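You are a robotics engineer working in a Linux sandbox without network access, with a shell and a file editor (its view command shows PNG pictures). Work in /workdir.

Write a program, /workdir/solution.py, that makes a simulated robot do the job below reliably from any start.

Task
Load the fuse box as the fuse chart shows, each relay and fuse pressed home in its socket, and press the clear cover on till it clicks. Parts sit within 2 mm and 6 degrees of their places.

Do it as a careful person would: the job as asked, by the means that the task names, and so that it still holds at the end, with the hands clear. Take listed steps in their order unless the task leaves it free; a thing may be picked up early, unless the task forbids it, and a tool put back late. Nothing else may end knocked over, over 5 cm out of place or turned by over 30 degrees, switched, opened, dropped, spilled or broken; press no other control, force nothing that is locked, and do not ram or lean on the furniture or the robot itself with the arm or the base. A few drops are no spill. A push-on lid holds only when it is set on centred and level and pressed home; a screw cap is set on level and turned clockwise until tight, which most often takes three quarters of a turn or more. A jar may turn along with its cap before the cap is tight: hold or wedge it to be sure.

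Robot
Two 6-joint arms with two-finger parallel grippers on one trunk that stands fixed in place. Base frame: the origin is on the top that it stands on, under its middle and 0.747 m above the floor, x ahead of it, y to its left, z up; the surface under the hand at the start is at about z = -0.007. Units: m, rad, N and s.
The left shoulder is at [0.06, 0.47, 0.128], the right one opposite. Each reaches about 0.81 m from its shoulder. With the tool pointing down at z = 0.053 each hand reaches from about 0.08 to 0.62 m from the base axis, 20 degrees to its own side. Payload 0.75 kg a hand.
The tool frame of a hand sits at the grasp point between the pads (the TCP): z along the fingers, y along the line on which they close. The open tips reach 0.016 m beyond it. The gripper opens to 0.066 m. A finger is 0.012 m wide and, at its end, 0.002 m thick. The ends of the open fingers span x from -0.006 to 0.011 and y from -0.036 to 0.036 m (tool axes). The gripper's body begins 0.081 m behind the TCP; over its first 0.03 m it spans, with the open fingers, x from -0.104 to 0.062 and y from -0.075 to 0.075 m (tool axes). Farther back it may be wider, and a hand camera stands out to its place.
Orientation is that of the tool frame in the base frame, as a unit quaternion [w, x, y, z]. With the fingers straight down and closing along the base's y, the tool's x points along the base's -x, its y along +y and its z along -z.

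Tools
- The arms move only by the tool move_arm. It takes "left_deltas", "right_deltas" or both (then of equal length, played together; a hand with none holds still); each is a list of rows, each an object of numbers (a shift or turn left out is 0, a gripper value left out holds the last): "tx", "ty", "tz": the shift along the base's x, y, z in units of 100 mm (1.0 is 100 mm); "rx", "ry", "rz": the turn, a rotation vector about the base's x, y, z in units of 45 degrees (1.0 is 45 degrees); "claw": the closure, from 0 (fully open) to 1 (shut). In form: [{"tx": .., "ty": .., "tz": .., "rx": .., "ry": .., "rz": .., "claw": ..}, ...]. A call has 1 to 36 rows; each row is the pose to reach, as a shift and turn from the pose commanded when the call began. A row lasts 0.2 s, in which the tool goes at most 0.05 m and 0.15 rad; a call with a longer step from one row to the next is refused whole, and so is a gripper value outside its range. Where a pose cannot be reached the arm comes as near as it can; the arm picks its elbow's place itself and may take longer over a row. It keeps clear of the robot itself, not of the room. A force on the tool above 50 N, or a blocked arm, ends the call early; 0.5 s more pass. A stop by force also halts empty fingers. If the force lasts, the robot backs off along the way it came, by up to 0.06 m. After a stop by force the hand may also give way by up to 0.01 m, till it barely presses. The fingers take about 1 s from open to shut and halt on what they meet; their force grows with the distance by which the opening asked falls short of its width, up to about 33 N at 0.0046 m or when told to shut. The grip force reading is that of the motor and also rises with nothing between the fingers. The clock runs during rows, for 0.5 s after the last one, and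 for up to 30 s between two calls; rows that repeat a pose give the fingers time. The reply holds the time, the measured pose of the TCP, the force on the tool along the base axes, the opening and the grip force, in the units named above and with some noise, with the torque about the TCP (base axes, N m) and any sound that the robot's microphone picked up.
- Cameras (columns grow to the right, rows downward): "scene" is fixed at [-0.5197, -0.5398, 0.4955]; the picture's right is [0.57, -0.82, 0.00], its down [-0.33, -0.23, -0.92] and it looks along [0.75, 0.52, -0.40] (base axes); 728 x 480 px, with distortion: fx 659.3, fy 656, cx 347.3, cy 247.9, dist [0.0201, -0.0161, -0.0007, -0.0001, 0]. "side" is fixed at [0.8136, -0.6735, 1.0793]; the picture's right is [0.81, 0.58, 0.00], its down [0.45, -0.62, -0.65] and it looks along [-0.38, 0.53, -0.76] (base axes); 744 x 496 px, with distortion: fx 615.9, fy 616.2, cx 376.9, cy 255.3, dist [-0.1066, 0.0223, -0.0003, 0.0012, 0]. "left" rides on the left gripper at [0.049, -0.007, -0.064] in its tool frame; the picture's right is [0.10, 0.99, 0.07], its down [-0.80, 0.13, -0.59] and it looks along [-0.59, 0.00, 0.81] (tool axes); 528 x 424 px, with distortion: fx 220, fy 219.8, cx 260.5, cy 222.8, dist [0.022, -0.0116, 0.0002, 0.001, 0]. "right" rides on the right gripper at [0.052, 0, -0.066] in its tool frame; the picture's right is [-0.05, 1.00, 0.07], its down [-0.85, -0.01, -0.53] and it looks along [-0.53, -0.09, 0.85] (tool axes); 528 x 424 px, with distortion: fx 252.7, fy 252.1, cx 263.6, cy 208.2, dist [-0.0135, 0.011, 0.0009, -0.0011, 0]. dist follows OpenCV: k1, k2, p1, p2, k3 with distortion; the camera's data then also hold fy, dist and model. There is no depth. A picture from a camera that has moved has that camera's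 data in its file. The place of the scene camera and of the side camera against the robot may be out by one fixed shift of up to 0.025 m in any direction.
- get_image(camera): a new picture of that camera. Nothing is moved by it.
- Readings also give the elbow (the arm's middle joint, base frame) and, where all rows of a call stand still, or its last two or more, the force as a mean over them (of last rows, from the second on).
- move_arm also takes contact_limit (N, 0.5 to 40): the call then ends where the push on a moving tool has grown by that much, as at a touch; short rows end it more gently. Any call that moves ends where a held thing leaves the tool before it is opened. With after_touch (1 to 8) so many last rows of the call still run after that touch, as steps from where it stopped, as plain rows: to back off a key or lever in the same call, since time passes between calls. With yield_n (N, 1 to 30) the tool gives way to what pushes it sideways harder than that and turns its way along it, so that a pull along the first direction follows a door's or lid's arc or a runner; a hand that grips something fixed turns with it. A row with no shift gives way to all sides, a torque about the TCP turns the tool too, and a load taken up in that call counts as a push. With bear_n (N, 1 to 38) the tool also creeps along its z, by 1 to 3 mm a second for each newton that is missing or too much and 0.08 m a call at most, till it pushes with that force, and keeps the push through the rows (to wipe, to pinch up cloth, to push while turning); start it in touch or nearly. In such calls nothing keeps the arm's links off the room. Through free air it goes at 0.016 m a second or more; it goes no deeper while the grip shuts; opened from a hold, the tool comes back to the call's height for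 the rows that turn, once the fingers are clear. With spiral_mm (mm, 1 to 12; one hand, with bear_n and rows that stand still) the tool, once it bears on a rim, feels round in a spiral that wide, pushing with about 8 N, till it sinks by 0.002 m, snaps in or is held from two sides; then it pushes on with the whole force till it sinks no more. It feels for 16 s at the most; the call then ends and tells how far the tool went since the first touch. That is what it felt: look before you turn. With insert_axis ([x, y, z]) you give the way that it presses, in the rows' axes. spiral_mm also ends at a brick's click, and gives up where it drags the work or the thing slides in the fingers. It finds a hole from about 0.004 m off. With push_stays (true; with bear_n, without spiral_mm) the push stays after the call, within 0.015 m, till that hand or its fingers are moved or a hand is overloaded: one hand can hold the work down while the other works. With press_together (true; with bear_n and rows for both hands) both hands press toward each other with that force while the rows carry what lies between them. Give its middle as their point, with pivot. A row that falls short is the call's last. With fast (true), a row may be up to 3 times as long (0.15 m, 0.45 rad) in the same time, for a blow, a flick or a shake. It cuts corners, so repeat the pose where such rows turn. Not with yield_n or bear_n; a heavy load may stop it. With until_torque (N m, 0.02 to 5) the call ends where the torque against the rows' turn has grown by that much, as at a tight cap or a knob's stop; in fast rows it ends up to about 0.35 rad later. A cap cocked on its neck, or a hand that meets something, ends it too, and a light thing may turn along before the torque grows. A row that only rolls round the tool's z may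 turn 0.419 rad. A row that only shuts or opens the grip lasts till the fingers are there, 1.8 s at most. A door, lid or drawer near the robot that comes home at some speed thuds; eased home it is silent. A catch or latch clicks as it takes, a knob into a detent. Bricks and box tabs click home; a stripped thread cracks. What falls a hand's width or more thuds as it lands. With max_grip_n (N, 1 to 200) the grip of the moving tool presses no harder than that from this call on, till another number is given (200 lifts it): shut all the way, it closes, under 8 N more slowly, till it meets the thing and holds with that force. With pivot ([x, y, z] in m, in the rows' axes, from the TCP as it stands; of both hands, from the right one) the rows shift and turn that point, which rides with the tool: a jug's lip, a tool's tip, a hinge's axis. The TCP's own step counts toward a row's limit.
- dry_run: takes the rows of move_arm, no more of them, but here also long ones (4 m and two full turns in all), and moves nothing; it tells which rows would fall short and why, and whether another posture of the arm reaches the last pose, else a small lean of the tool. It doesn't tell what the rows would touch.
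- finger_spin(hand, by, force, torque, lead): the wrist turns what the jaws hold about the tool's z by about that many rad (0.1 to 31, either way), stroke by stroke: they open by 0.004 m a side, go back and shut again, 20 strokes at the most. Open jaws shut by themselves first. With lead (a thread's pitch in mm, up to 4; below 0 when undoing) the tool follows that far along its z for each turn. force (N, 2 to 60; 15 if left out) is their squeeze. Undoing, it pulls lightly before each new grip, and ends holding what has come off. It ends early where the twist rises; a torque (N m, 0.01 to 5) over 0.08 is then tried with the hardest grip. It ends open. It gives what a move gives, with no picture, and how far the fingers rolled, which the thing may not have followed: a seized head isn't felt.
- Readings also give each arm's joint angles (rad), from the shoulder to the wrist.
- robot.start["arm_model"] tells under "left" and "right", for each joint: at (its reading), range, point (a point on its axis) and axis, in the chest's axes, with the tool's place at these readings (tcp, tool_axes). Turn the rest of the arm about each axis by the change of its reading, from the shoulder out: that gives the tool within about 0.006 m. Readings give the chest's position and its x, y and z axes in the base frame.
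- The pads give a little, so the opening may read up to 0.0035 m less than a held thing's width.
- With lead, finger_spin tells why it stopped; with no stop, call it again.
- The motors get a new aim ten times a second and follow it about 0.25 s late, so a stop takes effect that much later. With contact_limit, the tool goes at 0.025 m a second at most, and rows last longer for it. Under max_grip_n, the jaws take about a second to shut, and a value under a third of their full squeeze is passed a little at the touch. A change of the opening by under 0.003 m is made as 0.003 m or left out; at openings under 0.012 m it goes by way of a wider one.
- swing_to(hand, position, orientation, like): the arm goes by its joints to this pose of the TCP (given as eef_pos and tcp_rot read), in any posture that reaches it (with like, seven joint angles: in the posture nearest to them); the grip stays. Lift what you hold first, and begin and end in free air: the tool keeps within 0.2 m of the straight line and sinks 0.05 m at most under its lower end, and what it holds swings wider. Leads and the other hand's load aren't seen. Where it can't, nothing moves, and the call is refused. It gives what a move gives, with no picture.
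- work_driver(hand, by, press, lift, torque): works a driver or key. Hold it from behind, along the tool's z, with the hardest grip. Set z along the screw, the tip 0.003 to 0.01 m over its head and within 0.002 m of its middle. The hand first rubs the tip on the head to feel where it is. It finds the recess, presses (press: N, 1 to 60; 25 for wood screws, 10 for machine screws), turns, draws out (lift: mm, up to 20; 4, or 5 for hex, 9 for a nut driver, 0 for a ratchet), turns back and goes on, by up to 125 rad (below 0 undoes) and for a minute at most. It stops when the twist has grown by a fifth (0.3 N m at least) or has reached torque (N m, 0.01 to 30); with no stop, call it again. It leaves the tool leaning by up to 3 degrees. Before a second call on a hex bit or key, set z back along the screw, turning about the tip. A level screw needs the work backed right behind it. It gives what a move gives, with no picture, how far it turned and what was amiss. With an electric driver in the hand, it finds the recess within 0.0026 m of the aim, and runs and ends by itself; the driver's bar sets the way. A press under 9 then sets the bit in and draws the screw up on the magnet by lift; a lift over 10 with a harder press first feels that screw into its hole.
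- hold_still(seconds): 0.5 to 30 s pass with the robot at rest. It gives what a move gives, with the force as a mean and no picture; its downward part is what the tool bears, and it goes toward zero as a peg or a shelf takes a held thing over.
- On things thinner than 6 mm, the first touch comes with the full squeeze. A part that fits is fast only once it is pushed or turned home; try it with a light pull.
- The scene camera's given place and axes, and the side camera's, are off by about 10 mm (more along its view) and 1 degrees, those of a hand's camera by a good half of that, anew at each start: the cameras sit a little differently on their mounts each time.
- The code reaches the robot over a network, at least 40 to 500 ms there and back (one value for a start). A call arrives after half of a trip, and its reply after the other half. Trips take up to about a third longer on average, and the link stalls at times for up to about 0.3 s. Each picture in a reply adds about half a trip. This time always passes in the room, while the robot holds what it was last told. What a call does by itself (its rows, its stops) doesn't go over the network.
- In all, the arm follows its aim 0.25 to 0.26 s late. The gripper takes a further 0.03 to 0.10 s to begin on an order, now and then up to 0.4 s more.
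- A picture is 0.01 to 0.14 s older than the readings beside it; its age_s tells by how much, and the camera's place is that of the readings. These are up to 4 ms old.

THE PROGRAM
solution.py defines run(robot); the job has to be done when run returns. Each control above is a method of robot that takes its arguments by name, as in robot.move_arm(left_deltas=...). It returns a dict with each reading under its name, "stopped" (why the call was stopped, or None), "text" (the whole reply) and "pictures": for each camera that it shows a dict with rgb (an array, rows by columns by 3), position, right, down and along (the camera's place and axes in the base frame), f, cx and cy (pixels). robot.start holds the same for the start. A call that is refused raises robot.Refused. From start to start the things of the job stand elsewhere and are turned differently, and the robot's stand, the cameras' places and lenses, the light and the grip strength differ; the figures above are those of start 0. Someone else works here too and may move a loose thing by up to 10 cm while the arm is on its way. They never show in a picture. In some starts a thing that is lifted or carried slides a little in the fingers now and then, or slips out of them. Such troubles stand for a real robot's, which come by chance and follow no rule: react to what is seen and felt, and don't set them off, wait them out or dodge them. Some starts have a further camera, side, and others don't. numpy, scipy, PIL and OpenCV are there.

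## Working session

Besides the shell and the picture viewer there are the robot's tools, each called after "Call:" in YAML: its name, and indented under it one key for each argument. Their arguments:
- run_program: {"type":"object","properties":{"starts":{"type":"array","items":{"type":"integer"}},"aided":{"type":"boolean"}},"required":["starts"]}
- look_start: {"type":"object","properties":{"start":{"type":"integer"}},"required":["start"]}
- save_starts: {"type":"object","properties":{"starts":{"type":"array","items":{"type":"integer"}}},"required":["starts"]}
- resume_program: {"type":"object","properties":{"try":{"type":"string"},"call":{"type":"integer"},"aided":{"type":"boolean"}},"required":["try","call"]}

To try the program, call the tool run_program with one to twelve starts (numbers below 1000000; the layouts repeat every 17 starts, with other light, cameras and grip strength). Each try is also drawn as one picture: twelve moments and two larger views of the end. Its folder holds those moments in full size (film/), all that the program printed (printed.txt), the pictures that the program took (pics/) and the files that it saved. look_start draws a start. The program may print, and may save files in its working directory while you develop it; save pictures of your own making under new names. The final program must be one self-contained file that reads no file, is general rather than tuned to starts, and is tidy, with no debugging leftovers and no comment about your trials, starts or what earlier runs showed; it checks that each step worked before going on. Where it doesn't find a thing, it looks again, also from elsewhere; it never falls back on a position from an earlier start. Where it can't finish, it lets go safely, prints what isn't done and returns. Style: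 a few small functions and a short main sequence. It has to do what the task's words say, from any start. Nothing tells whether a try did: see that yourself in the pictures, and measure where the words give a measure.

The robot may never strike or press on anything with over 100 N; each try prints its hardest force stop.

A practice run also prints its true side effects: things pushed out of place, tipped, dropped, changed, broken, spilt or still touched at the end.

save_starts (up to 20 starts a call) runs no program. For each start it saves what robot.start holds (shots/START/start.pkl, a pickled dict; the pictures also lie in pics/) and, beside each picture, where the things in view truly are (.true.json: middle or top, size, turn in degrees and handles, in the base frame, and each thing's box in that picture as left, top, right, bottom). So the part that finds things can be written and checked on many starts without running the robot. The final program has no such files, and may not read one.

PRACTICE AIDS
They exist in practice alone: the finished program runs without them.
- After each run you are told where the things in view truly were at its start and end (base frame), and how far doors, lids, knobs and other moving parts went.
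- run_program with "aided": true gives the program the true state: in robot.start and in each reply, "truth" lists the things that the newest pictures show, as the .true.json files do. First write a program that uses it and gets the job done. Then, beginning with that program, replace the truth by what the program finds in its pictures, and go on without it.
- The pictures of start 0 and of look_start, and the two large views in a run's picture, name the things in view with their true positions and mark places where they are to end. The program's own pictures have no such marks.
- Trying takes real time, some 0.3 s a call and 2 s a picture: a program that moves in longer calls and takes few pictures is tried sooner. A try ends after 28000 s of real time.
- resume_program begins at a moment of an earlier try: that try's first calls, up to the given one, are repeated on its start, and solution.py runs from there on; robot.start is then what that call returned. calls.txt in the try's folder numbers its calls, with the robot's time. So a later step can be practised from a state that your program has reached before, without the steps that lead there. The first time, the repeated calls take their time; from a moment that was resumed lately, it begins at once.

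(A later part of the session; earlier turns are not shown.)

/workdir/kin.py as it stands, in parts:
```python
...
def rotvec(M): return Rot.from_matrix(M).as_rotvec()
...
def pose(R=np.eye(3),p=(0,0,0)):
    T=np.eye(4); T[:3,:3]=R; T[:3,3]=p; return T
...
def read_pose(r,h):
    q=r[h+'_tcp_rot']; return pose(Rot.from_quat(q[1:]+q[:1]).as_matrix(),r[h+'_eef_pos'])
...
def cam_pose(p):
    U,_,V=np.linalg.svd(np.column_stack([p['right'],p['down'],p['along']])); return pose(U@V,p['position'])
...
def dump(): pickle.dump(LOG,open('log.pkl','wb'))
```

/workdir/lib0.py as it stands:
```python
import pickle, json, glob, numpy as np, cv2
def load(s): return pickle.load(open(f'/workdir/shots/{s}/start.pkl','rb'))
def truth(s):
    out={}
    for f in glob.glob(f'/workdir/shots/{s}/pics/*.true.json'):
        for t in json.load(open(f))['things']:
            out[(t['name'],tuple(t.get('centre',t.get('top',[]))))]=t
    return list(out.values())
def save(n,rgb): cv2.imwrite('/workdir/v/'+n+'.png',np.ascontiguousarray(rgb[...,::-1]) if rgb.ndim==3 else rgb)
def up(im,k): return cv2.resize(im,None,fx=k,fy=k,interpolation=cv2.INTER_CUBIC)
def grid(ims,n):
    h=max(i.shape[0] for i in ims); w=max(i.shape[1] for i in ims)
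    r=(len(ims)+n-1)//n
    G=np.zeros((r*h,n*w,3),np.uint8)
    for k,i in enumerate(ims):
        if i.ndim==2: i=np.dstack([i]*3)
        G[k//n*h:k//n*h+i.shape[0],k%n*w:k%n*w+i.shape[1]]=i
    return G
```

Call:
run_program:
  starts: [0,7,1]
  aided: true

```text
start 0: the program ran to its end; ended at 128 s after 80 calls; force stops 0; side effects: none; picture: runs/003_start0/film.png
truly, at the start (base frame, m): fuse box middle [0.303, 0.045, 0.013], turned -110.0 degrees; power relay middle [0.208, 0.276, 0.003], turned 134.0 degrees; micro relay middle [0.422, -0.018, 0.0], turned -89.0 degrees; power relay middle [0.425, 0.136, 0.003], turned 26.0 degrees; micro relay middle [0.196, 0.155, 0.0], turned 11.0 degrees; power relay middle [0.468, 0.316, 0.003], turned -171.0 degrees; large blade fuse middle [0.494, 0.246, -0.003], turned -131.0 degrees; large blade fuse middle [0.504, 0.175, -0.003], turned 146.0 degrees; large blade fuse middle [0.468, -0.002, -0.003], turned -17.0 degrees; large blade fuse middle [0.523, 0.435, -0.003], turned 147.0 degrees; large blade fuse middle [0.532, 0.33, -0.003], turned 55.0 degrees; small blade fuse middle [0.433, -0.264, -0.005], turned 66.0 degrees; small blade fuse middle [0.026, -0.137, -0.005], turned -36.0 degrees; small blade fuse middle [0.171, 0.03, -0.005], turned 79.0 degrees; small blade fuse middle [0.208, -0.364, -0.005], turned 174.0 degrees; small blade fuse middle [0.103, -0.042, -0.005], turned -105.0 degrees
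truly, at the end (base frame, m): fuse box middle [0.303, 0.045, 0.013], turned -110.0 degrees; power relay middle [0.208, 0.276, 0.003], turned 134.0 degrees; micro relay middle [0.422, -0.018, 0.0], turned -89.0 degrees; power relay middle [0.425, 0.136, 0.003], turned 26.0 degrees; micro relay middle [0.196, 0.155, 0.0], turned 11.0 degrees; power relay middle [0.468, 0.316, 0.003], turned -171.0 degrees; large blade fuse middle [0.494, 0.246, -0.003], turned -131.0 degrees; large blade fuse middle [0.504, 0.175, -0.003], turned 146.0 degrees; large blade fuse middle [0.468, -0.002, -0.003], turned -17.0 degrees; large blade fuse middle [0.523, 0.435, -0.003], turned 147.0 degrees; large blade fuse middle [0.532, 0.33, -0.003], turned 55.0 degrees; small blade fuse middle [0.433, -0.264, -0.005], turned 66.0 degrees; small blade fuse middle [0.026, -0.137, -0.005], turned -36.0 degrees; small blade fuse middle [0.171, 0.03, -0.005], turned 79.0 degrees; small blade fuse middle [0.208, -0.364, -0.005], turned 174.0 degrees; small blade fuse middle [0.103, -0.042, -0.005], turned -105.0 degrees
time: 3.6
left_eef_pos: [0.2503, 0.3484, 0.2472]
left_tcp_rot: [-0.004, 0.003, 1.0, 0.003]
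left_contact_force: [3.1, -3.5, 4.1]
left_wrist_torque: [0.02, 0.11, 0.07]
left_gripper_width: 0.0661
left_gripper_force: 0.1
left_joint angles: [0.569, -0.429, 0.0, 1.929, 0.0, 1.655, 0.564]
left_elbow: [-0.0001, 0.5079, 0.4261]
right_eef_pos: [0.2505, -0.3487, 0.2471]
right_tcp_rot: [-0.005, 0.0, 1.0, -0.004]
right_contact_force: [3.1, 3.3, 4.2]
right_wrist_torque: [-0.02, -0.01, -0.1]
right_gripper_width: 0.0661
right_gripper_force: 0.0
right_joint angles: [0.567, -0.428, 0.0, 1.929, -0.002, 1.656, 0.567]
right_elbow: [0.001, -0.5081, 0.4259]
chest position: [0.0, -0.0, 0.1282]
chest axes: [[1.0, 0.0, 0.0], [0.0, 1.0, 0.0], [0.0, 0.0, 1.0]]

start 7: the program ran to its end; ended at 98 s after 72 calls; force stops 0; side effects: none; picture: runs/003_start7/film.png
truly, at the start (base frame, m): fuse box middle [0.307, 0.024, 0.021], turned -84.0 degrees; power relay middle [0.248, 0.441, 0.01], turned 55.0 degrees; micro relay middle [0.459, 0.063, 0.007], turned 122.0 degrees; power relay middle [0.153, 0.346, 0.01], turned -64.0 degrees; micro relay middle [0.506, 0.021, 0.007], turned -147.0 degrees; power relay middle [0.205, 0.233, 0.017], turned -103.0 degrees; large blade fuse middle [0.27, 0.277, 0.02], turned 90.0 degrees; large blade fuse middle [0.46, 0.193, 0.004], turned 147.0 degrees; large blade fuse middle [0.157, 0.195, 0.004], turned 105.0 degrees; large blade fuse middle [0.399, 0.303, 0.004], turned -61.0 degrees; large blade fuse middle [0.182, 0.065, 0.004], turned 78.0 degrees; small blade fuse middle [0.506, -0.065, 0.002], turned 87.0 degrees; small blade fuse middle [0.172, -0.194, 0.002], turned 154.0 degrees; small blade fuse middle [0.402, 0.062, 0.002], turned 179.0 degrees; small blade fuse middle [0.16, -0.049, 0.002],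 turned 14.0 degrees; small blade fuse middle [0.246, -0.224, 0.012], turned 180.0 degrees
truly, at the end (base frame, m): fuse box middle [0.307, 0.024, 0.021], turned -84.0 degrees; power relay middle [0.248, 0.441, 0.01], turned 55.0 degrees; micro relay middle [0.459, 0.063, 0.007], turned 122.0 degrees; power relay middle [0.153, 0.346, 0.01], turned -64.0 degrees; micro relay middle [0.506, 0.021, 0.007], turned -147.0 degrees; power relay middle [0.205, 0.233, 0.017], turned -103.0 degrees; large blade fuse middle [0.27, 0.277, 0.02], turned 90.0 degrees; large blade fuse middle [0.46, 0.193, 0.004], turned 147.0 degrees; large blade fuse middle [0.157, 0.195, 0.004], turned 105.0 degrees; large blade fuse middle [0.399, 0.303, 0.004], turned -61.0 degrees; large blade fuse middle [0.182, 0.065, 0.004], turned 78.0 degrees; small blade fuse middle [0.506, -0.065, 0.002], turned 87.0 degrees; small blade fuse middle [0.172, -0.194, 0.002], turned 154.0 degrees; small blade fuse middle [0.402, 0.062, 0.002], turned 179.0 degrees; small blade fuse middle [0.16, -0.049, 0.002], turned 14.0 degrees; small blade fuse middle [0.246, -0.224, 0.012], turned 180.0 degrees
time: 3.3
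left_eef_pos: [0.2498, 0.3483, 0.2468]
left_tcp_rot: [-0.005, 0.002, 1.0, 0.003]
left_contact_force: [3.2, -3.1, 3.5]
left_wrist_torque: [0.04, 0.09, 0.1]
left_gripper_width: 0.066
left_gripper_force: 0.1
left_joint angles: [0.569, -0.431, 0.0, 1.932, 0.0, 1.655, 0.565]
left_elbow: [-0.0001, 0.508, 0.4261]
right_eef_pos: [0.2501, -0.3478, 0.2466]
right_tcp_rot: [-0.007, -0.001, 1.0, -0.003]
right_contact_force: [4.0, 3.6, 3.7]
right_wrist_torque: [0.1, 0.03, -0.07]
right_gripper_width: 0.066
right_gripper_force: 0.1
right_joint angles: [0.569, -0.428, 0.0, 1.93, 0.003, 1.655, 0.567]
right_elbow: [0.0009, -0.5079, 0.426]
chest position: [-0.0001, -0.0001, 0.128]
chest axes: [[1.0, 0.0, 0.0], [0.0, 1.0, 0.0], [0.0, 0.0, 1.0]]

start 1: the program ran to its end; ended at 112 s after 82 calls; force stops 0; side effects: none; picture: runs/003_start1/film.png
truly, at the start (base frame, m): fuse box middle [0.269, -0.03, 0.017], turned -81.0 degrees; power relay middle [0.187, 0.103, 0.007], turned -59.0 degrees; micro relay middle [0.441, 0.146, 0.004], turned -162.0 degrees; power relay middle [0.234, 0.338, 0.01], turned -141.0 degrees; micro relay middle [0.348, 0.209, 0.013], turned 120.0 degrees; power relay middle [0.454, 0.009, 0.007], turned 43.0 degrees; large blade fuse middle [0.317, 0.334, 0.01], turned -30.0 degrees; large blade fuse middle [0.221, 0.184, 0.01], turned -81.0 degrees; large blade fuse middle [0.186, 0.25, 0.005], turned -98.0 degrees; large blade fuse middle [0.317, 0.132, 0.01], turned 128.0 degrees; large blade fuse middle [0.414, 0.247, 0.001], turned 26.0 degrees; small blade fuse middle [0.077, -0.335, -0.001], turned -101.0 degrees; small blade fuse middle [0.24, -0.357, 0.009], turned 2.0 degrees; small blade fuse middle [0.313,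 -0.272, -0.001], turned 9.0 degrees; small blade fuse middle [0.37, -0.054, -0.001], turned -162.0 degrees; small blade fuse middle [0.261, -0.191, -0.001], turned -51.0 degrees
truly, at the end (base frame, m): fuse box middle [0.269, -0.03, 0.017], turned -81.0 degrees; power relay middle [0.187, 0.103, 0.007], turned -59.0 degrees; micro relay middle [0.441, 0.146, 0.004], turned -162.0 degrees; power relay middle [0.234, 0.338, 0.01], turned -141.0 degrees; micro relay middle [0.348, 0.209, 0.013], turned 120.0 degrees; power relay middle [0.454, 0.009, 0.007], turned 43.0 degrees; large blade fuse middle [0.317, 0.334, 0.01], turned -30.0 degrees; large blade fuse middle [0.221, 0.184, 0.01], turned -81.0 degrees; large blade fuse middle [0.186, 0.25, 0.005], turned -98.0 degrees; large blade fuse middle [0.317, 0.132, 0.01], turned 128.0 degrees; large blade fuse middle [0.414, 0.247, 0.001], turned 26.0 degrees; small blade fuse middle [0.077, -0.335, -0.001], turned -101.0 degrees; small blade fuse middle [0.24, -0.357, 0.009], turned 2.0 degrees; small blade fuse middle [0.313, -0.272, -0.001], turned 9.0 degrees; small blade fuse middle [0.37, -0.054, -0.001], turned -162.0 degrees; small blade fuse middle [0.261, -0.191, -0.001], turned -51.0 degrees
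time: 3.1
left_eef_pos: [0.2501, 0.3481, 0.2463]
left_tcp_rot: [-0.007, -0.001, 1.0, 0.005]
left_contact_force: [3.2, -4.3, 2.8]
left_wrist_torque: [0.05, 0.09, 0.14]
left_gripper_width: 0.066
left_gripper_force: 0.1
left_joint angles: [0.571, -0.428, 0.0, 1.93, 0.0, 1.656, 0.571]
left_elbow: [0.001, 0.508, 0.4259]
right_eef_pos: [0.2502, -0.3481, 0.2467]
right_tcp_rot: [-0.005, -0.002, 1.0, -0.004]
right_contact_force: [3.8, 4.1, 3.3]
right_wrist_torque: [0.09, -0.02, -0.12]
right_gripper_width: 0.066
right_gripper_force: 0.1
right_joint angles: [0.571, -0.429, 0.0, 1.93, 0.0, 1.655, 0.565]
right_elbow: [0.0009, -0.5081, 0.426]
chest position: [0.0001, 0.0001, 0.1281]
chest axes: [[1.0, 0.0001, 0.0], [-0.0001, 1.0, 0.0], [0.0, 0.0, 1.0]]
```

```bash
cd /workdir; cat >> lib0.py <<'E'
def log(n): return pickle.load(open(glob.glob(f'/workdir/runs/{n}/log.pkl')[0],'rb'))
def gam(i,g=.6): return (255*(i/255.)**g).astype(np.uint8)
E
python3 -c "
from lib0 import *
L=log('003_start7')
print(len(L))
save('a',grid([l['pic']['rgb'][:280] for l in L if l['tag']=='box'][:12],3))
save('b',grid([gam(l['pic']['rgb'][::-1,::-1]) for l in L if l['tag']=='grip'][:9],3))
"
```

```text
31
```

View /workdir/v/a.png

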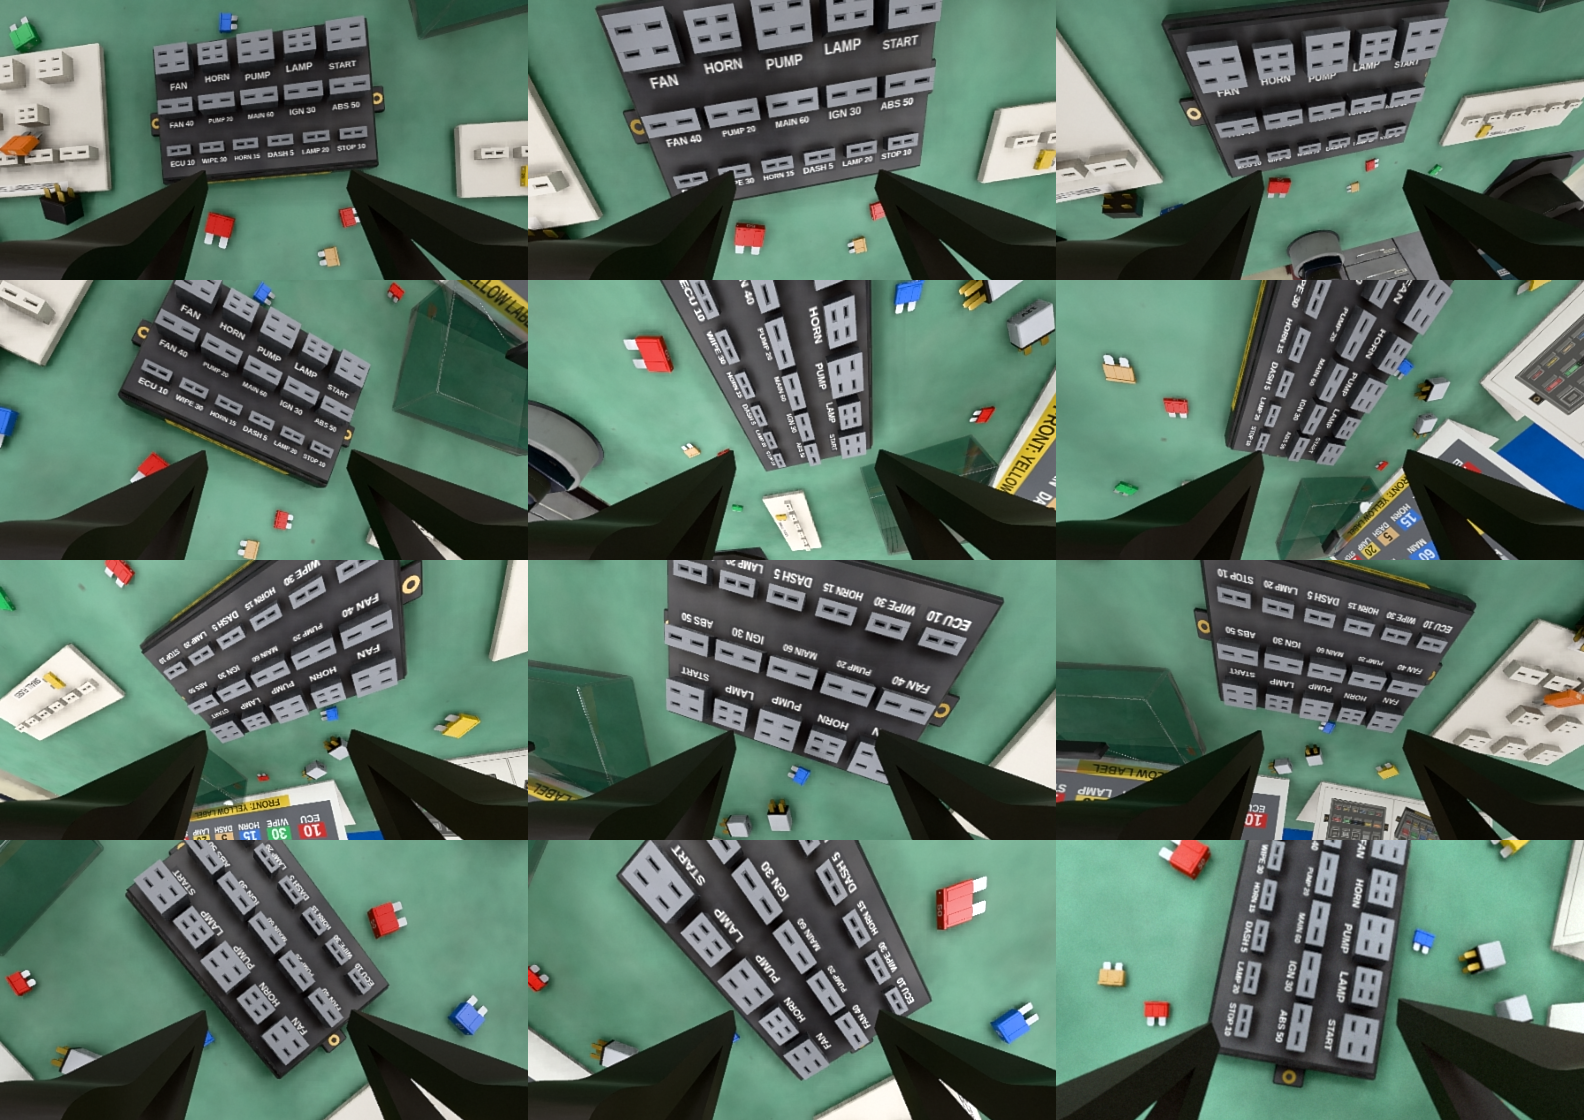

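View /workdir/v/b.png

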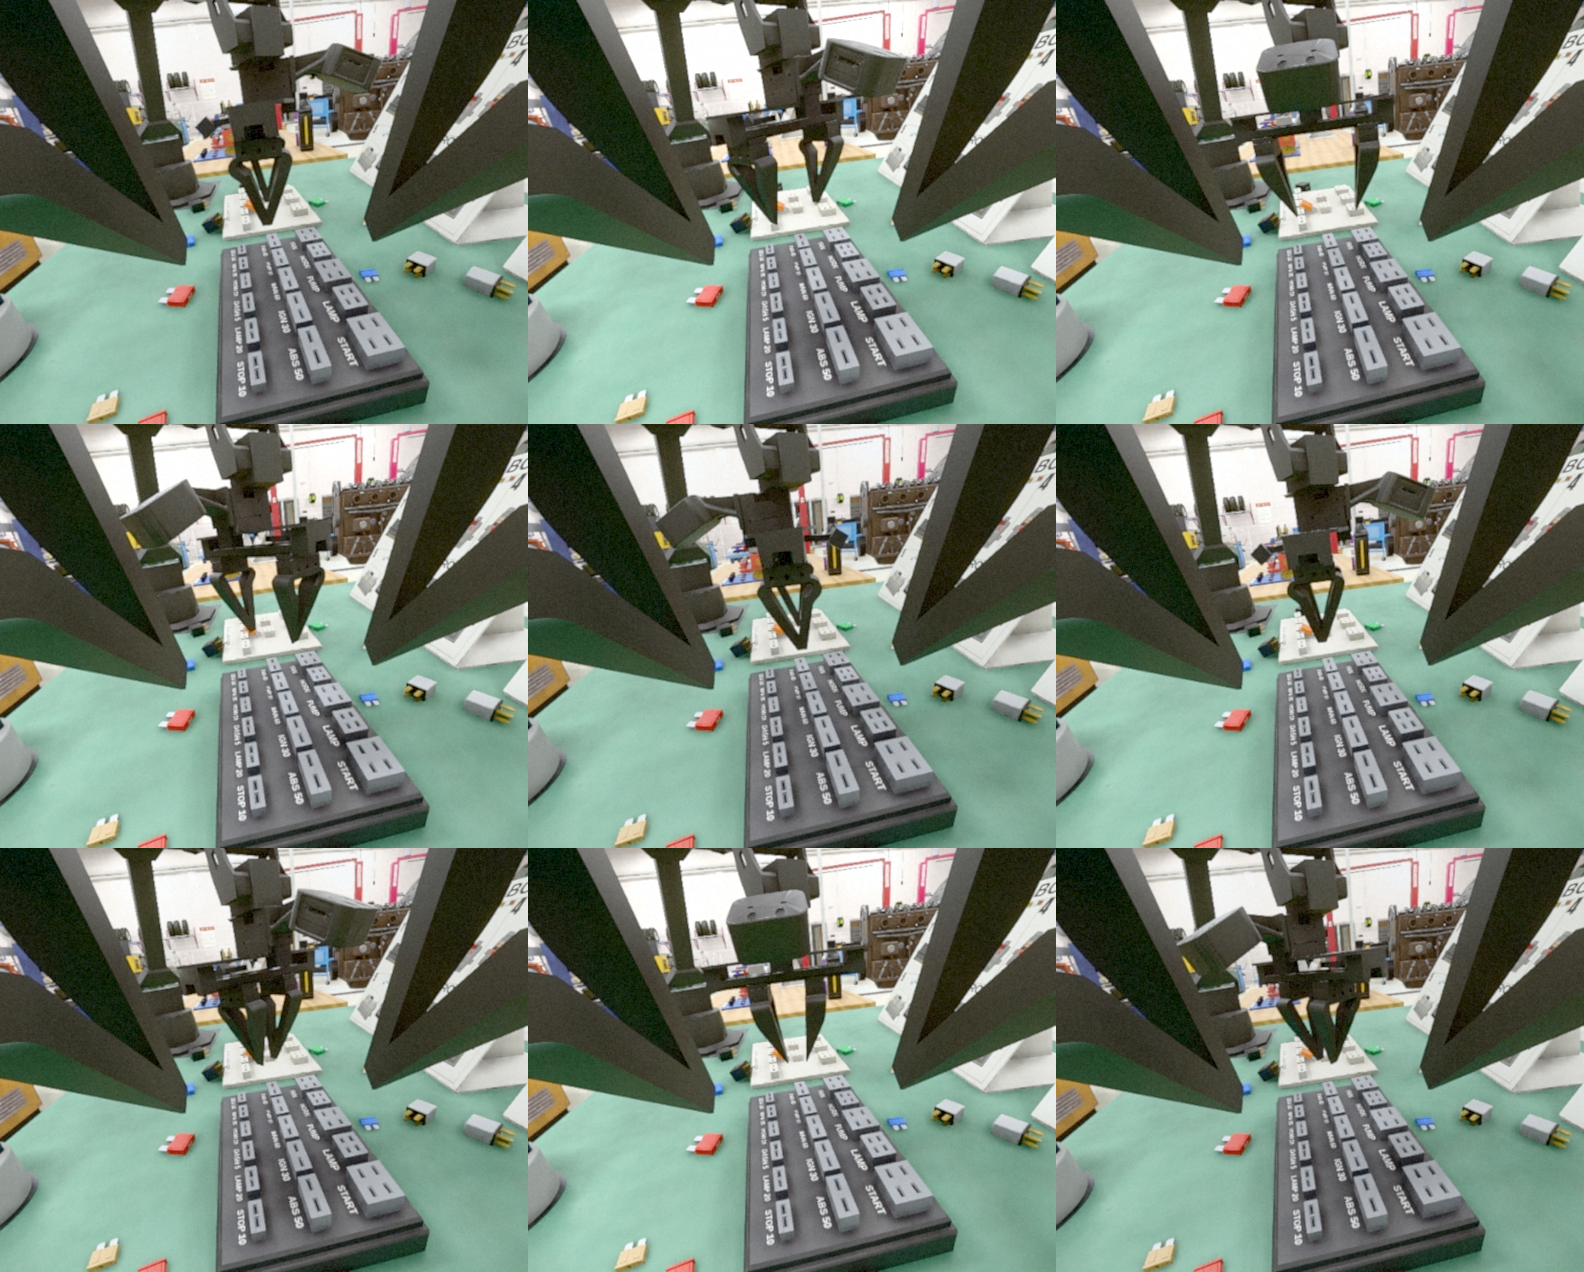

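```bash
cd /workdir; cat > vis0.py <<'E'
from lib0 import *; from kin import *
def proj(p,X):
    "camera-frame points -> pixels"
    x=X[...,0]/X[...,2]; y=X[...,1]/X[...,2]; k1,k2,p1,p2,_=p['dist']; r=x*x+y*y; g=1+k1*r+k2*r*r
    return np.stack([p['f']*(x*g+2*p1*x*y+p2*(r+2*x*x))+p['cx'],p['fy']*(y*g+p1*(r+2*y*y)+2*p2*x*y)+p['cy']],-1)
def Kof(p): return np.array([[p['f'],0,p['cx']],[0,p['fy'],p['cy']],[0,0,1]])
def rays(p,uv):
    x=cv2.undistortPointsIter(np.asarray(uv,float).reshape(-1,1,2),Kof(p),np.array(p['dist'],float),None,None,(3,20,1e-9))[:,0]; return np.c_[x,np.ones(len(x))]
def ap(T,X): return X@T[:3,:3].T+T[:3,3]
def rect(p,CO,x0,x1,y0,y1,z,res):
    X,Y=np.meshgrid(np.arange(x0,x1,res),np.arange(y1,y0,-res))
    uv=proj(p,ap(CO,np.dstack([X,Y,X*0+z]))).astype(np.float32)
    return cv2.remap(p['rgb'],uv[...,0],uv[...,1],cv2.INTER_CUBIC)
def boxT(s):
    b=[t for t in truth(s%17) if t['name']=='fuse box'][0]
    return pose(rz(np.radians(b['yaw'])),b['centre'][:2]+[b['foot_top_z'][0]]),b['size'][0]/.248
E
python3 -c "
from vis0 import *
L=log('003_start7'); B,s=boxT(7)
p=L[0]['pic']
im=rect(p,inv(cam_pose(p))@B@np.diag([s,s,s,1]),-.14,.14,-.09,.09,.04,.0002)
for x in range(0,1400,100): cv2.line(im,(x,0),(x,12),(255,255,0))
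save('a',im)
"
```

```text
(no output)
```

View /workdir/v/a.png

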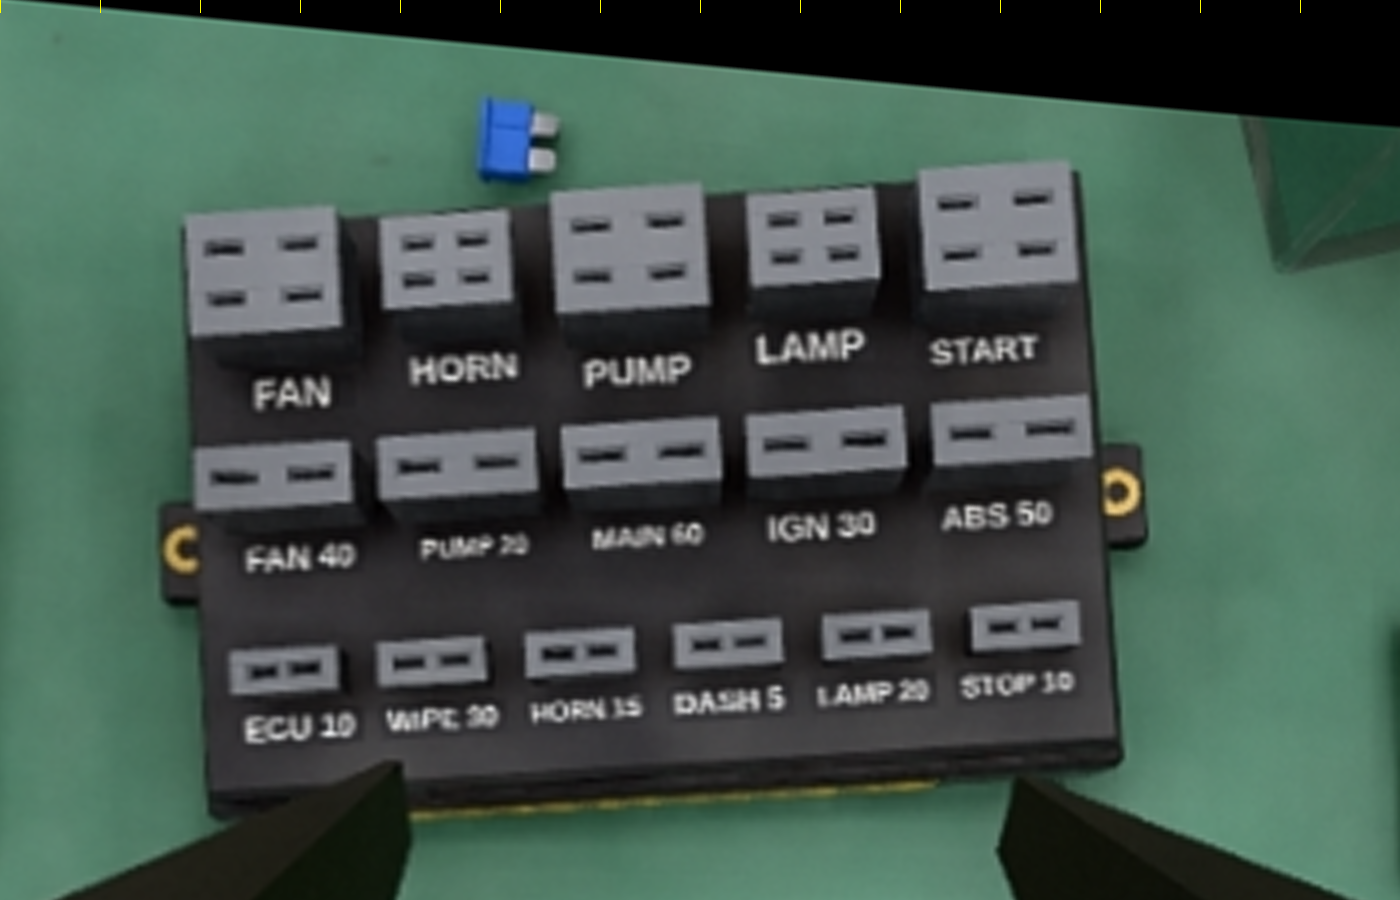

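```bash
cd /workdir; cat > boxba.py <<'E'
from vis0 import *
from scipy.optimize import least_squares
P0=dict(pr=38,pl=38,ps=31,yr=42,yl=0,ys=-40,zr=43.5,zl=43,zs=37,
 Pw=31,Pd=25,Pa=15.5,Pb=11,Psw=8,Psd=2.6, Mw=26,Md=18.5,Ma=12,Mb=8,Msw=6.4,Msd=2.6, Lw=32,Ld=12,La=16.2,Lsw=9.6,Lsd=2.8, Sw=22,Sd=9,Sa=9.3,Ssw=6.8,Ssd=2.6)
def rects(P):
    out=[]
    for kinds,p,y,z in (('PMPMP',P['pr'],P['yr'],P['zr']),('LLLLL',P['pl'],P['yl'],P['zl']),('SSSSSS',P['ps'],P['ys'],P['zs'])):
        for i,k in enumerate(kinds):
            x=(i-(len(kinds)-1)/2)*p
            out.append((x,y,z,P[k+'w'],P[k+'d'],1))
            for a in (-.5,.5):
                for b in ((-.5,.5) if k in 'PM' else (0,)):
                    out.append((x+a*P[k+'a'],y+b*P.get(k+'b',0),z,P[k+'sw'],P[k+'sd'],-1))
    return np.array(out)
def samples(P):
    X=[];Tn=[];N=[]
    for x,y,z,w,d,s in rects(P):
        for sg in (-1,1):
            for t in (np.linspace(-.38,.38,7) if s>0 else (-.2,0,.2)):
                X.append((x+t*w,y+sg*d/2,z)); Tn.append((1,0,0)); N.append((0,sg*s,0))
            for t in (np.linspace(-.25,.25,4) if s>0 else (0,)):
                X.append((x+sg*w/2,y+t*d,z)); Tn.append((0,1,0)); N.append((sg*s,0,0))
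    return np.array(X)/1e3,np.array(Tn,float),np.array(N,float)
def search(p,g,CO,X,Tn,N,r):
    C=ap(CO,X); uv=proj(p,C); t=proj(p,ap(CO,X+Tn*1e-4))-uv; o=proj(p,ap(CO,X+N*1e-4))-uv
    n=np.c_[-t[:,1],t[:,0]]; n/=np.linalg.norm(n,axis=1)[:,None]; n*=np.sign((n*o).sum(1))[:,None]
    ts=np.arange(-r-1,r+1.01,.5); Q=(uv[:,None]+ts[:,None]*n[:,None]).astype(np.float32)
    I=cv2.remap(g,Q[...,0],Q[...,1],cv2.INTER_CUBIC)
    G=I[:,:-2]-I[:,2:]; k=(G[:,1:-1]*np.exp(-.5*(ts[2:-2]/r)**2)).argmax(1)+1; i=np.arange(len(k))
    a,b,c=G[i,k-1],G[i,k],G[i,k+1]; d=ts[k+1]+.25*(a-c)/np.minimum(a-2*b+c,-1e-6)
    ok=(b>10)&(b>=a)&(b>=c)&(C[:,2]>.02)&(uv[:,0]>r+2)&(uv[:,0]<525-r)&(uv[:,1]>r+2)&(uv[:,1]<421-r)&(np.abs(C[:,:2]/C[:,2:]).max(1)<1.5)
    return uv+d[:,None]*n,n,ok
def step(x): return pose(rot(x[:3]),x[3:6])
def fit(p,CO,S,rs=(8,6,4,3,2,2)):
    g=cv2.cvtColor(p['rgb'],cv2.COLOR_RGB2GRAY).astype(np.float32)
    for r in rs:
        m,n,ok=search(p,g,CO,*S,r); X=S[0][ok]
        f=lambda x:((proj(p,ap(CO@step(x),X))-m[ok])*n[ok]).sum(1)
        if ok.sum()<10: return CO,0,None
        o=least_squares(f,np.zeros(6),loss='cauchy',f_scale=r/5,x_scale=[.01]*3+[.001]*3,max_nfev=15); CO=CO@step(o.x)
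    return CO,(np.abs(o.fun)<.8).sum()/ok.sum(),(m,n,ok)
def init(p,CO,P):
    g=cv2.cvtColor(rect(p,CO,-.15,.15,-.11,.11,.042,.001),cv2.COLOR_RGB2GRAY); best=(-1,)
    for a in np.radians(np.arange(-8,9,2)):
      for s in np.arange(.85,1.16,.03):
        t=np.zeros((120,200),np.uint8)
        for x,y,z,w,d,sg in rects(P):
            c=(np.array([[-1,-1],[1,-1],[1,1],[-1,1]])*[w/2,d/2]+[x,y])@rz(a)[:2,:2].T*s*[1,-1]+[100,60]
            cv2.fillConvexPoly(t,(c*16).astype(int),255 if sg>0 else 0,cv2.LINE_AA,4)
        _,v,_,l=cv2.minMaxLoc(cv2.matchTemplate(g,t,cv2.TM_CCOEFF_NORMED))
        if v>best[0]: best=(v,a,s,l)
    v,a,s,l=best
    X=rects(P)[:,:3]/1e3; Y=X@rz(a).T*s+[(l[0]+100-150)/1e3,(110-l[1]-60)/1e3,0]; Y[:,2]=X[:,2]
    Y=ap(CO,Y); Y/=np.linalg.norm(Y,axis=1)[:,None]
    def f(x):
        Z=ap(CO@step(x),X); return (Z/np.linalg.norm(Z,axis=1)[:,None]-Y).ravel()
    return CO@step(least_squares(f,np.zeros(6)).x)
if __name__=='__main__':
  for st in (7,0,1):
    L=[l for l in log('003_start%d'%st) if l['tag']=='box']; B,s=boxT(st); P=dict(P0)
    for it in range(2):
        S=samples(P); V=[]
        for l in L:
            p=l['pic']; CO=inv(cam_pose(p))@B; CO[:3,3]/=s
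            CO,q,obs=fit(p,init(p,CO,P),S); l['CO']=CO; l['qual']=q
            if q>.65: V.append((l,obs))
        print(np.round([l['qual'] for l in L],2))
        keys=[k for k in P if k not in('pr','yl','zr')]
        def f(x):
            X=samples({**P,**dict(zip(keys,x))})[0]; x=x[len(keys):].reshape(-1,6)
            return np.concatenate([((proj(l['pic'],ap(l['CO']@step(y*1e-3),X[ok]))-m[ok])*n[ok]).sum(1) for (l,(m,n,ok)),y in zip(V,x)])
        o=least_squares(f,np.r_[[P[k] for k in keys],np.zeros(6*len(V))],loss='cauchy',f_scale=.4,max_nfev=12)
        P.update(zip(keys,o.x)); print(st,len(V),np.median(np.abs(o.fun)),{k:round(float(v),2) for k,v in P.items()})
    P0=P
    for (l,_),y in zip(V,o.x[len(keys):].reshape(-1,6)): l['CO']=l['CO']@step(y*1e-3)
    pickle.dump([l for l,_ in V],open('ba%d.pkl'%st,'wb'))
E
export OMP_NUM_THREADS=1; time python3 boxba.py
```

```text
[0.8  0.76 0.79 0.86 0.86 0.84 0.8  0.75 0.83 0.85 0.78 0.81 0.77 0.78
 0.78 0.84 0.81 0.73 0.82 0.73 0.77]
7 21 0.175175031904993 {'pr': 38.0, 'pl': 37.99, 'ps': 31.15, 'yr': 42.68, 'yl': 0.0, 'ys': -39.01, 'zr': 43.5, 'zl': 43.68, 'zs': 38.47, 'Pw': 31.5, 'Pd': 25.47, 'Pa': 15.57, 'Pb': 10.73, 'Psw': 7.91, 'Psd': 1.88, 'Mw': 26.7, 'Md': 19.18, 'Ma': 11.71, 'Mb': 7.79, 'Msw': 6.3, 'Msd': 1.85, 'Lw': 32.54, 'Ld': 12.95, 'La': 16.03, 'Lsw': 9.8, 'Lsd': 1.88, 'Sw': 22.68, 'Sd': 9.23, 'Sa': 9.07, 'Ssw': 6.59, 'Ssd': 2.0}
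[0.97 0.9  0.91 0.99 0.96 0.96 0.95 0.9  0.96 0.94 0.95 0.98 0.9  0.89
 0.92 0.97 0.99 0.86 0.97 0.97 0.87]
7 21 0.18023396550094822 {'pr': 38.0, 'pl': 37.99, 'ps': 31.18, 'yr': 42.7, 'yl': 0.0, 'ys': -38.94, 'zr': 43.5, 'zl': 43.93, 'zs': 38.85, 'Pw': 31.5, 'Pd': 25.48, 'Pa': 15.58, 'Pb': 10.66, 'Psw': 7.84, 'Psd': 1.71, 'Mw': 26.73, 'Md': 19.24, 'Ma': 11.66, 'Mb': 7.75, 'Msw': 6.22, 'Msd': 1.66, 'Lw': 32.55, 'Ld': 12.96, 'La': 16.0, 'Lsw': 9.51, 'Lsd': 1.56, 'Sw': 22.72, 'Sd': 9.24, 'Sa': 9.02, 'Ssw': 6.61, 'Ssd': 1.72}
[0.97 0.95 0.93 0.99 0.93 0.9  0.91 0.97 0.93 0.97 0.98 0.96 0.99 0.95
 0.95 0.98 0.93 0.92 0.98 0.98 0.94 0.92 0.96 0.97 0.66]
0 25 0.1751212011275962 {'pr': 38.0, 'pl': 37.97, 'ps': 31.16, 'yr': 42.69, 'yl': 0.0, 'ys': -38.91, 'zr': 43.5, 'zl': 43.85, 'zs': 38.71, 'Pw': 31.48, 'Pd': 25.55, 'Pa': 15.54, 'Pb': 10.66, 'Psw': 7.72, 'Psd': 1.65, 'Mw': 26.66, 'Md': 19.23, 'Ma': 11.66, 'Mb': 7.78, 'Msw': 6.16, 'Msd': 1.6, 'Lw': 32.46, 'Ld': 12.91, 'La': 15.96, 'Lsw': 9.32, 'Lsd': 1.59, 'Sw': 22.68, 'Sd': 9.2, 'Sa': 9.02, 'Ssw': 6.52, 'Ssd': 1.74}
[0.98 0.96 0.93 1.   0.94 0.9  0.91 0.97 0.92 0.97 0.99 0.96 0.98 0.95
 0.95 0.98 0.93 0.92 0.97 0.98 0.95 0.92 0.96 0.97 0.68]
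0 25 0.17538677683995535 {'pr': 38.0, 'pl': 37.97, 'ps': 31.15, 'yr': 42.7, 'yl': 0.0, 'ys': -38.91, 'zr': 43.5, 'zl': 43.86, 'zs': 38.71, 'Pw': 31.48, 'Pd': 25.53, 'Pa': 15.56, 'Pb': 10.65, 'Psw': 7.68, 'Psd': 1.64, 'Mw': 26.65, 'Md': 19.25, 'Ma': 11.6, 'Mb': 7.77, 'Msw': 6.13, 'Msd': 1.6, 'Lw': 32.45, 'Ld': 12.91, 'La': 15.97, 'Lsw': 9.26, 'Lsd': 1.6, 'Sw': 22.68, 'Sd': 9.2, 'Sa': 8.99, 'Ssw': 6.51, 'Ssd': 1.71}
[0.99 0.91 0.93 0.98 0.97 0.98 0.98 0.96 0.99 0.93 0.96 0.97 0.95 0.96
 0.94 0.95 0.99 0.97 0.98 0.96 0.97 0.96 0.98 0.98 0.95 0.94]
1 26 0.15540122529935513 {'pr': 38.0, 'pl': 37.98, 'ps': 31.17, 'yr': 42.75, 'yl': 0.0, 'ys': -38.96, 'zr': 43.5, 'zl': 44.18, 'zs': 39.3, 'Pw': 31.52, 'Pd': 25.46, 'Pa': 15.57, 'Pb': 10.65, 'Psw': 7.7, 'Psd': 1.79, 'Mw': 26.69, 'Md': 19.19, 'Ma': 11.67, 'Mb': 7.73, 'Msw': 6.19, 'Msd': 1.74, 'Lw': 32.52, 'Ld': 12.97, 'La': 15.92, 'Lsw': 9.25, 'Lsd': 1.7, 'Sw': 22.73, 'Sd': 9.24, 'Sa': 9.01, 'Ssw': 6.54, 'Ssd': 1.76}
[0.98 0.9  0.93 0.98 0.97 0.98 0.97 0.95 0.99 0.93 0.97 0.98 0.95 0.95
 0.94 0.94 0.98 0.96 0.99 0.96 0.97 0.96 0.99 0.98 0.9  0.94]
1 26 0.15553732384934477 {'pr': 38.0, 'pl': 37.99, 'ps': 31.18, 'yr': 42.77, 'yl': 0.0, 'ys': -38.97, 'zr': 43.5, 'zl': 44.19, 'zs': 39.31, 'Pw': 31.52, 'Pd': 25.47, 'Pa': 15.55, 'Pb': 10.67, 'Psw': 7.71, 'Psd': 1.82, 'Mw': 26.7, 'Md': 19.18, 'Ma': 11.72, 'Mb': 7.74, 'Msw': 6.22, 'Msd': 1.77, 'Lw': 32.53, 'Ld': 12.97, 'La': 15.92, 'Lsw': 9.26, 'Lsd': 1.71, 'Sw': 22.74, 'Sd': 9.25, 'Sa': 9.02, 'Ssw': 6.6, 'Ssd': 1.79}
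real	0m59.946s
user	0m59.385s
sys	0m0.540s
```

```bash
cd /workdir; cat > cal0.py <<'E'
from vis0 import *
from scipy.optimize import least_squares
np.set_printoptions(suppress=True,linewidth=200,precision=2)
def step(x): return pose(rot(x[:3]),x[3:6])
def frames(h,q):
    s=SG[h]; A=rz(s*q[0]); e=sh(h)+A@ry(q[1]+BEND)@[0,0,UP]
    F=A@ry(q[1]+q[2]-np.pi/2); w=e+F[:,0]*FORE; G=F@rx(s*q[3]); H=G@ry(q[4]); R=H@rx(s*q[5])@TOOL
    return np.array([s*A[:,2],A[:,1],A[:,1],s*F[:,0],G[:,1],s*H[:,0]]),np.array([sh(h),sh(h),e,w,w,w]),R
def grav(h,q):
    ax,pt,R=frames(h,q)
    ms=[(0.8,pt[1]+(pt[2]-pt[1])*.7,1),(.8,(pt[2]+pt[3])/2,2),(.9,pt[3]+R@[-.012,0,.085],5)]
    return np.array([sum(m*ax[j]@np.cross(c-pt[j],[0,0,-9.8]) for m,c,k in ms if j<=k) for j in range(6)])
if __name__=='__main__':
 for st in (7,0,1):
  V=pickle.load(open('ba%d.pkl'%st,'rb')); V=[l for l in V if l['qual']>.8]; B,s0=boxT(st)
  for l in V:
    l['qr']=min(ik(l['h'],read_pose(l['r'],l['h'])),key=lambda q:np.abs(q-l['q']).max()); l['g']=grav(l['h'],l['qr'])
  M={h:[inv(read_pose(l['r'],h))@cam_pose(l['pic']) for l in V if l['h']==h] for h in SG}
  print('mount spread',[ (np.std([m[:3,3] for m in M[h]],0)*1e3, np.degrees(np.std([rotvec(m[:3,:3]@M[h][0][:3,:3].T) for m in M[h]],0))) for h in SG])
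  for mode in ('none','off','off+g','off+g+s'):
    def f(x,show=False):
        out=[]
        for l in V:
            y=x[7:31] if l['h']=='left' else x[31:]
            q=l['qr']+(y[:6] if 'off' in mode else 0)+(y[6:12]*l['g'] if 'g' in mode else 0)+(y[18:24]*np.tanh(l['g']/.05) if '+s' in mode else 0)
            C=fk(l['h'],q)@M[l['h']][0]@step(y[12:18])
            CO=l['CO'].copy(); CO[:3,3]*=s0*(1+x[6])
            E=inv(C)@B@step(x[:6])@inv(CO)
            out.append(np.r_[np.degrees(rotvec(E[:3,:3]))*3,E[:3,3]*1e3])
        if show: return np.array(out)/[3,3,3,1,1,1]
        return np.r_[np.ravel(out),x*5]
    o=least_squares(f,np.zeros(55)); x=o.x
    print(st,mode,'rms',f(x,True).std(0),'box',np.degrees(x[:3]),x[3:6]*1e3,round(x[6],3))
    if mode!='none':
      for y in (x[7:31],x[31:]): print('    off',np.degrees(y[:6]),'g',np.degrees(y[6:12]),'cam',np.degrees(y[12:15]),y[15:18]*1e3,np.degrees(y[18:]) if '+s' in mode else '')
E
export OMP_NUM_THREADS=1; time python3 cal0.py
```

```text
mount spread [(array([0.13, 0.19, 0.17]), array([0.06, 0.05, 0.05])), (array([0.21, 0.14, 0.17]), array([0.05, 0.06, 0.04]))]
7 none rms [1.27 0.88 0.68 2.19 3.85 1.88] box [ 0.28  0.77 -1.08] [-6.22  0.47 -0.24] -0.013
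7 off rms [0.13 0.1  0.08 0.32 0.42 0.25] box [ 0.65 -0.28 -0.58] [ 4.49  0.7  -0.25] 0.028
    off [ 1.25 -0.03 -0.24 -1.35 -1.68 -1.07] g [ 0.  0.  0. -0. -0. -0.] cam [ 0.45 -0.96  0.62] [ 0.78  1.41 -9.3 ] 
    off [-1.   -0.43  0.23  0.7   1.53 -1.58] g [-0. -0. -0.  0.  0.  0.] cam [ 0.58  0.34 -1.66] [ 2.07  3.62 -4.17] 
7 off+g rms [0.13 0.09 0.08 0.31 0.41 0.24] box [ 0.69 -0.34 -0.6 ] [5.08 0.88 0.17] 0.029
    off [ 1.26 -0.02 -0.71 -1.35 -1.69 -1.07] g [-0.    0.    0.1  -0.34 -0.09  1.9 ] cam [ 0.45 -0.98  0.61] [ 0.74  1.58 -9.67] 
    off [-1.01 -0.63  0.58  0.65  1.57 -1.58] g [ 0.    0.02 -0.08 -0.09 -0.25  0.64] cam [ 0.59  0.35 -1.65] [ 2.12  3.84 -4.62] 
7 off+g+s rms [0.12 0.09 0.07 0.32 0.41 0.23] box [ 0.69 -0.33 -0.6 ] [5.07 0.91 0.12] 0.03
    off [ 1.26 -0.01 -0.38 -1.36 -1.67 -1.07] g [ 0.    0.    0.11 -0.19 -0.41  0.06] cam [ 0.45 -0.97  0.61] [ 0.74  1.63 -9.78] [-0.   -0.01 -0.38 -0.04  0.04  0.13]
    off [-1.02 -0.3   0.41  0.67  1.56 -1.58] g [-0.    0.01 -0.14 -0.52  0.23  0.1 ] cam [ 0.62  0.34 -1.66] [ 2.11  3.83 -4.77] [ 0.   -0.3   0.41  0.11 -0.08  0.05]
mount spread [(array([0.14, 0.17, 0.12]), array([0.04, 0.04, 0.05])), (array([0.26, 0.23, 0.25]), array([0.09, 0.05, 0.06]))]
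0 none rms [1.05 1.26 0.9  3.05 3.84 1.85] box [ 0.21 -0.81  1.17] [ 4.51  3.04 -2.83] -0.004
0 off rms [0.11 0.12 0.07 0.38 0.33 0.2 ] box [0.44 0.1  0.89] [-5.19  4.62 -0.96] 0.024
    off [-0.98 -0.11 -0.18  0.46  0.25 -2.39] g [ 0. -0.  0.  0. -0. -0.] cam [ 0.15 -1.55  1.82] [-0.73  1.56 -9.92] 
    off [ 0.93 -0.05 -0.07 -0.86 -3.3  -0.83] g [-0.  0.  0. -0. -0. -0.] cam [-0.48  0.26 -0.74] [-9.82  8.25  6.19] 
0 off+g rms [0.1  0.12 0.07 0.36 0.32 0.22] box [0.45 0.1  0.92] [-5.29  4.89 -0.76] 0.023
    off [-1.01  0.01 -0.16  0.46  0.25 -2.39] g [-0.   -0.01 -0.01 -0.14  0.07  1.84] cam [ 0.16 -1.55  1.81] [-0.72  1.59 -9.95] 
    off [ 0.9   0.14  0.07 -0.86 -3.28 -0.86] g [ 0.   -0.01 -0.05 -0.34 -0.3   0.15] cam [-0.48  0.27 -0.77] [-9.82  8.39  5.82] 
0 off+g+s rms [0.1  0.12 0.07 0.36 0.32 0.23] box [0.45 0.09 0.91] [-5.24  4.87 -0.76] 0.023
    off [-1.    0.01 -0.08  0.47  0.25 -2.39] g [ 0.   -0.01 -0.02 -0.16  0.12  0.46] cam [ 0.16 -1.55  1.81] [-0.72  1.61 -9.98] [-0.    0.01 -0.08  0.   -0.01  0.09]
    off [ 0.9   0.06  0.06 -0.85 -3.28 -0.86] g [-0.   -0.01 -0.06 -0.53 -0.65 -0.17] cam [-0.47  0.28 -0.77] [-9.82  8.38  5.78] [0.   0.06 0.06 0.05 0.05 0.03]
mount spread [(array([0.18, 0.15, 0.23]), array([0.09, 0.07, 0.05])), (array([0.16, 0.12, 0.3 ]), array([0.08, 0.08, 0.04]))]
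1 none rms [0.31 0.23 0.33 1.6  2.07 1.44] box [ 0.9   1.26 -0.6 ] [-6.37 -0.07  0.24] 0.037
1 off rms [0.1  0.07 0.08 0.3  0.41 0.49] box [ 0.79  0.12 -0.52] [ 1.98 -0.37 -2.42] 0.034
    off [ 0.3   0.06 -0.14  0.55 -1.04 -1.33] g [ 0. -0.  0. -0.  0. -0.] cam [-0.27 -0.82  1.06] [ -1.46   3.26 -11.09] 
    off [-0.38  0.05  0.25 -0.81  0.86  1.4 ] g [ 0. -0. -0. -0. -0.  0.] cam [ 0.25 -0.35  1.39] [ 6.06  6.64 -5.39] 
1 off+g rms [0.09 0.06 0.06 0.3  0.41 0.41] box [ 0.77  0.13 -0.51] [ 1.88 -0.44 -1.96] 0.034
    off [ 0.29  0.18  0.47  0.57 -1.01 -1.33] g [-0.   -0.02 -0.16 -0.06  0.13  1.06] cam [-0.27 -0.83  1.06] [ -1.45   3.33 -11.25] 
    off [-0.38  0.17  2.   -0.81  0.84  1.39] g [ 0.   -0.01 -0.47 -0.39  0.07  2.8 ] cam [ 0.28 -0.35  1.39] [ 6.05  6.75 -5.84] 
1 off+g+s rms [0.1  0.07 0.06 0.28 0.41 0.41] box [ 0.78  0.13 -0.51] [ 1.86 -0.41 -1.94] 0.034
    off [ 0.29  0.08  0.22  0.58 -0.99 -1.33] g [-0.   -0.01 -0.15 -0.32 -0.26  0.07] cam [-0.27 -0.82  1.06] [ -1.45   3.35 -11.3 ] [0.   0.08 0.22 0.08 0.05 0.08]
    off [-0.38  0.09  0.99 -0.81  0.84  1.39] g [ 0.   -0.01 -0.46 -0.37 -0.63 -0.04] cam [ 0.28 -0.35  1.39] [ 6.05  6.76 -5.9 ] [ 0.    0.09  0.99 -0.01  0.11  0.18]
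real	0m7.567s
user	0m7.443s
sys	0m0.092s
```

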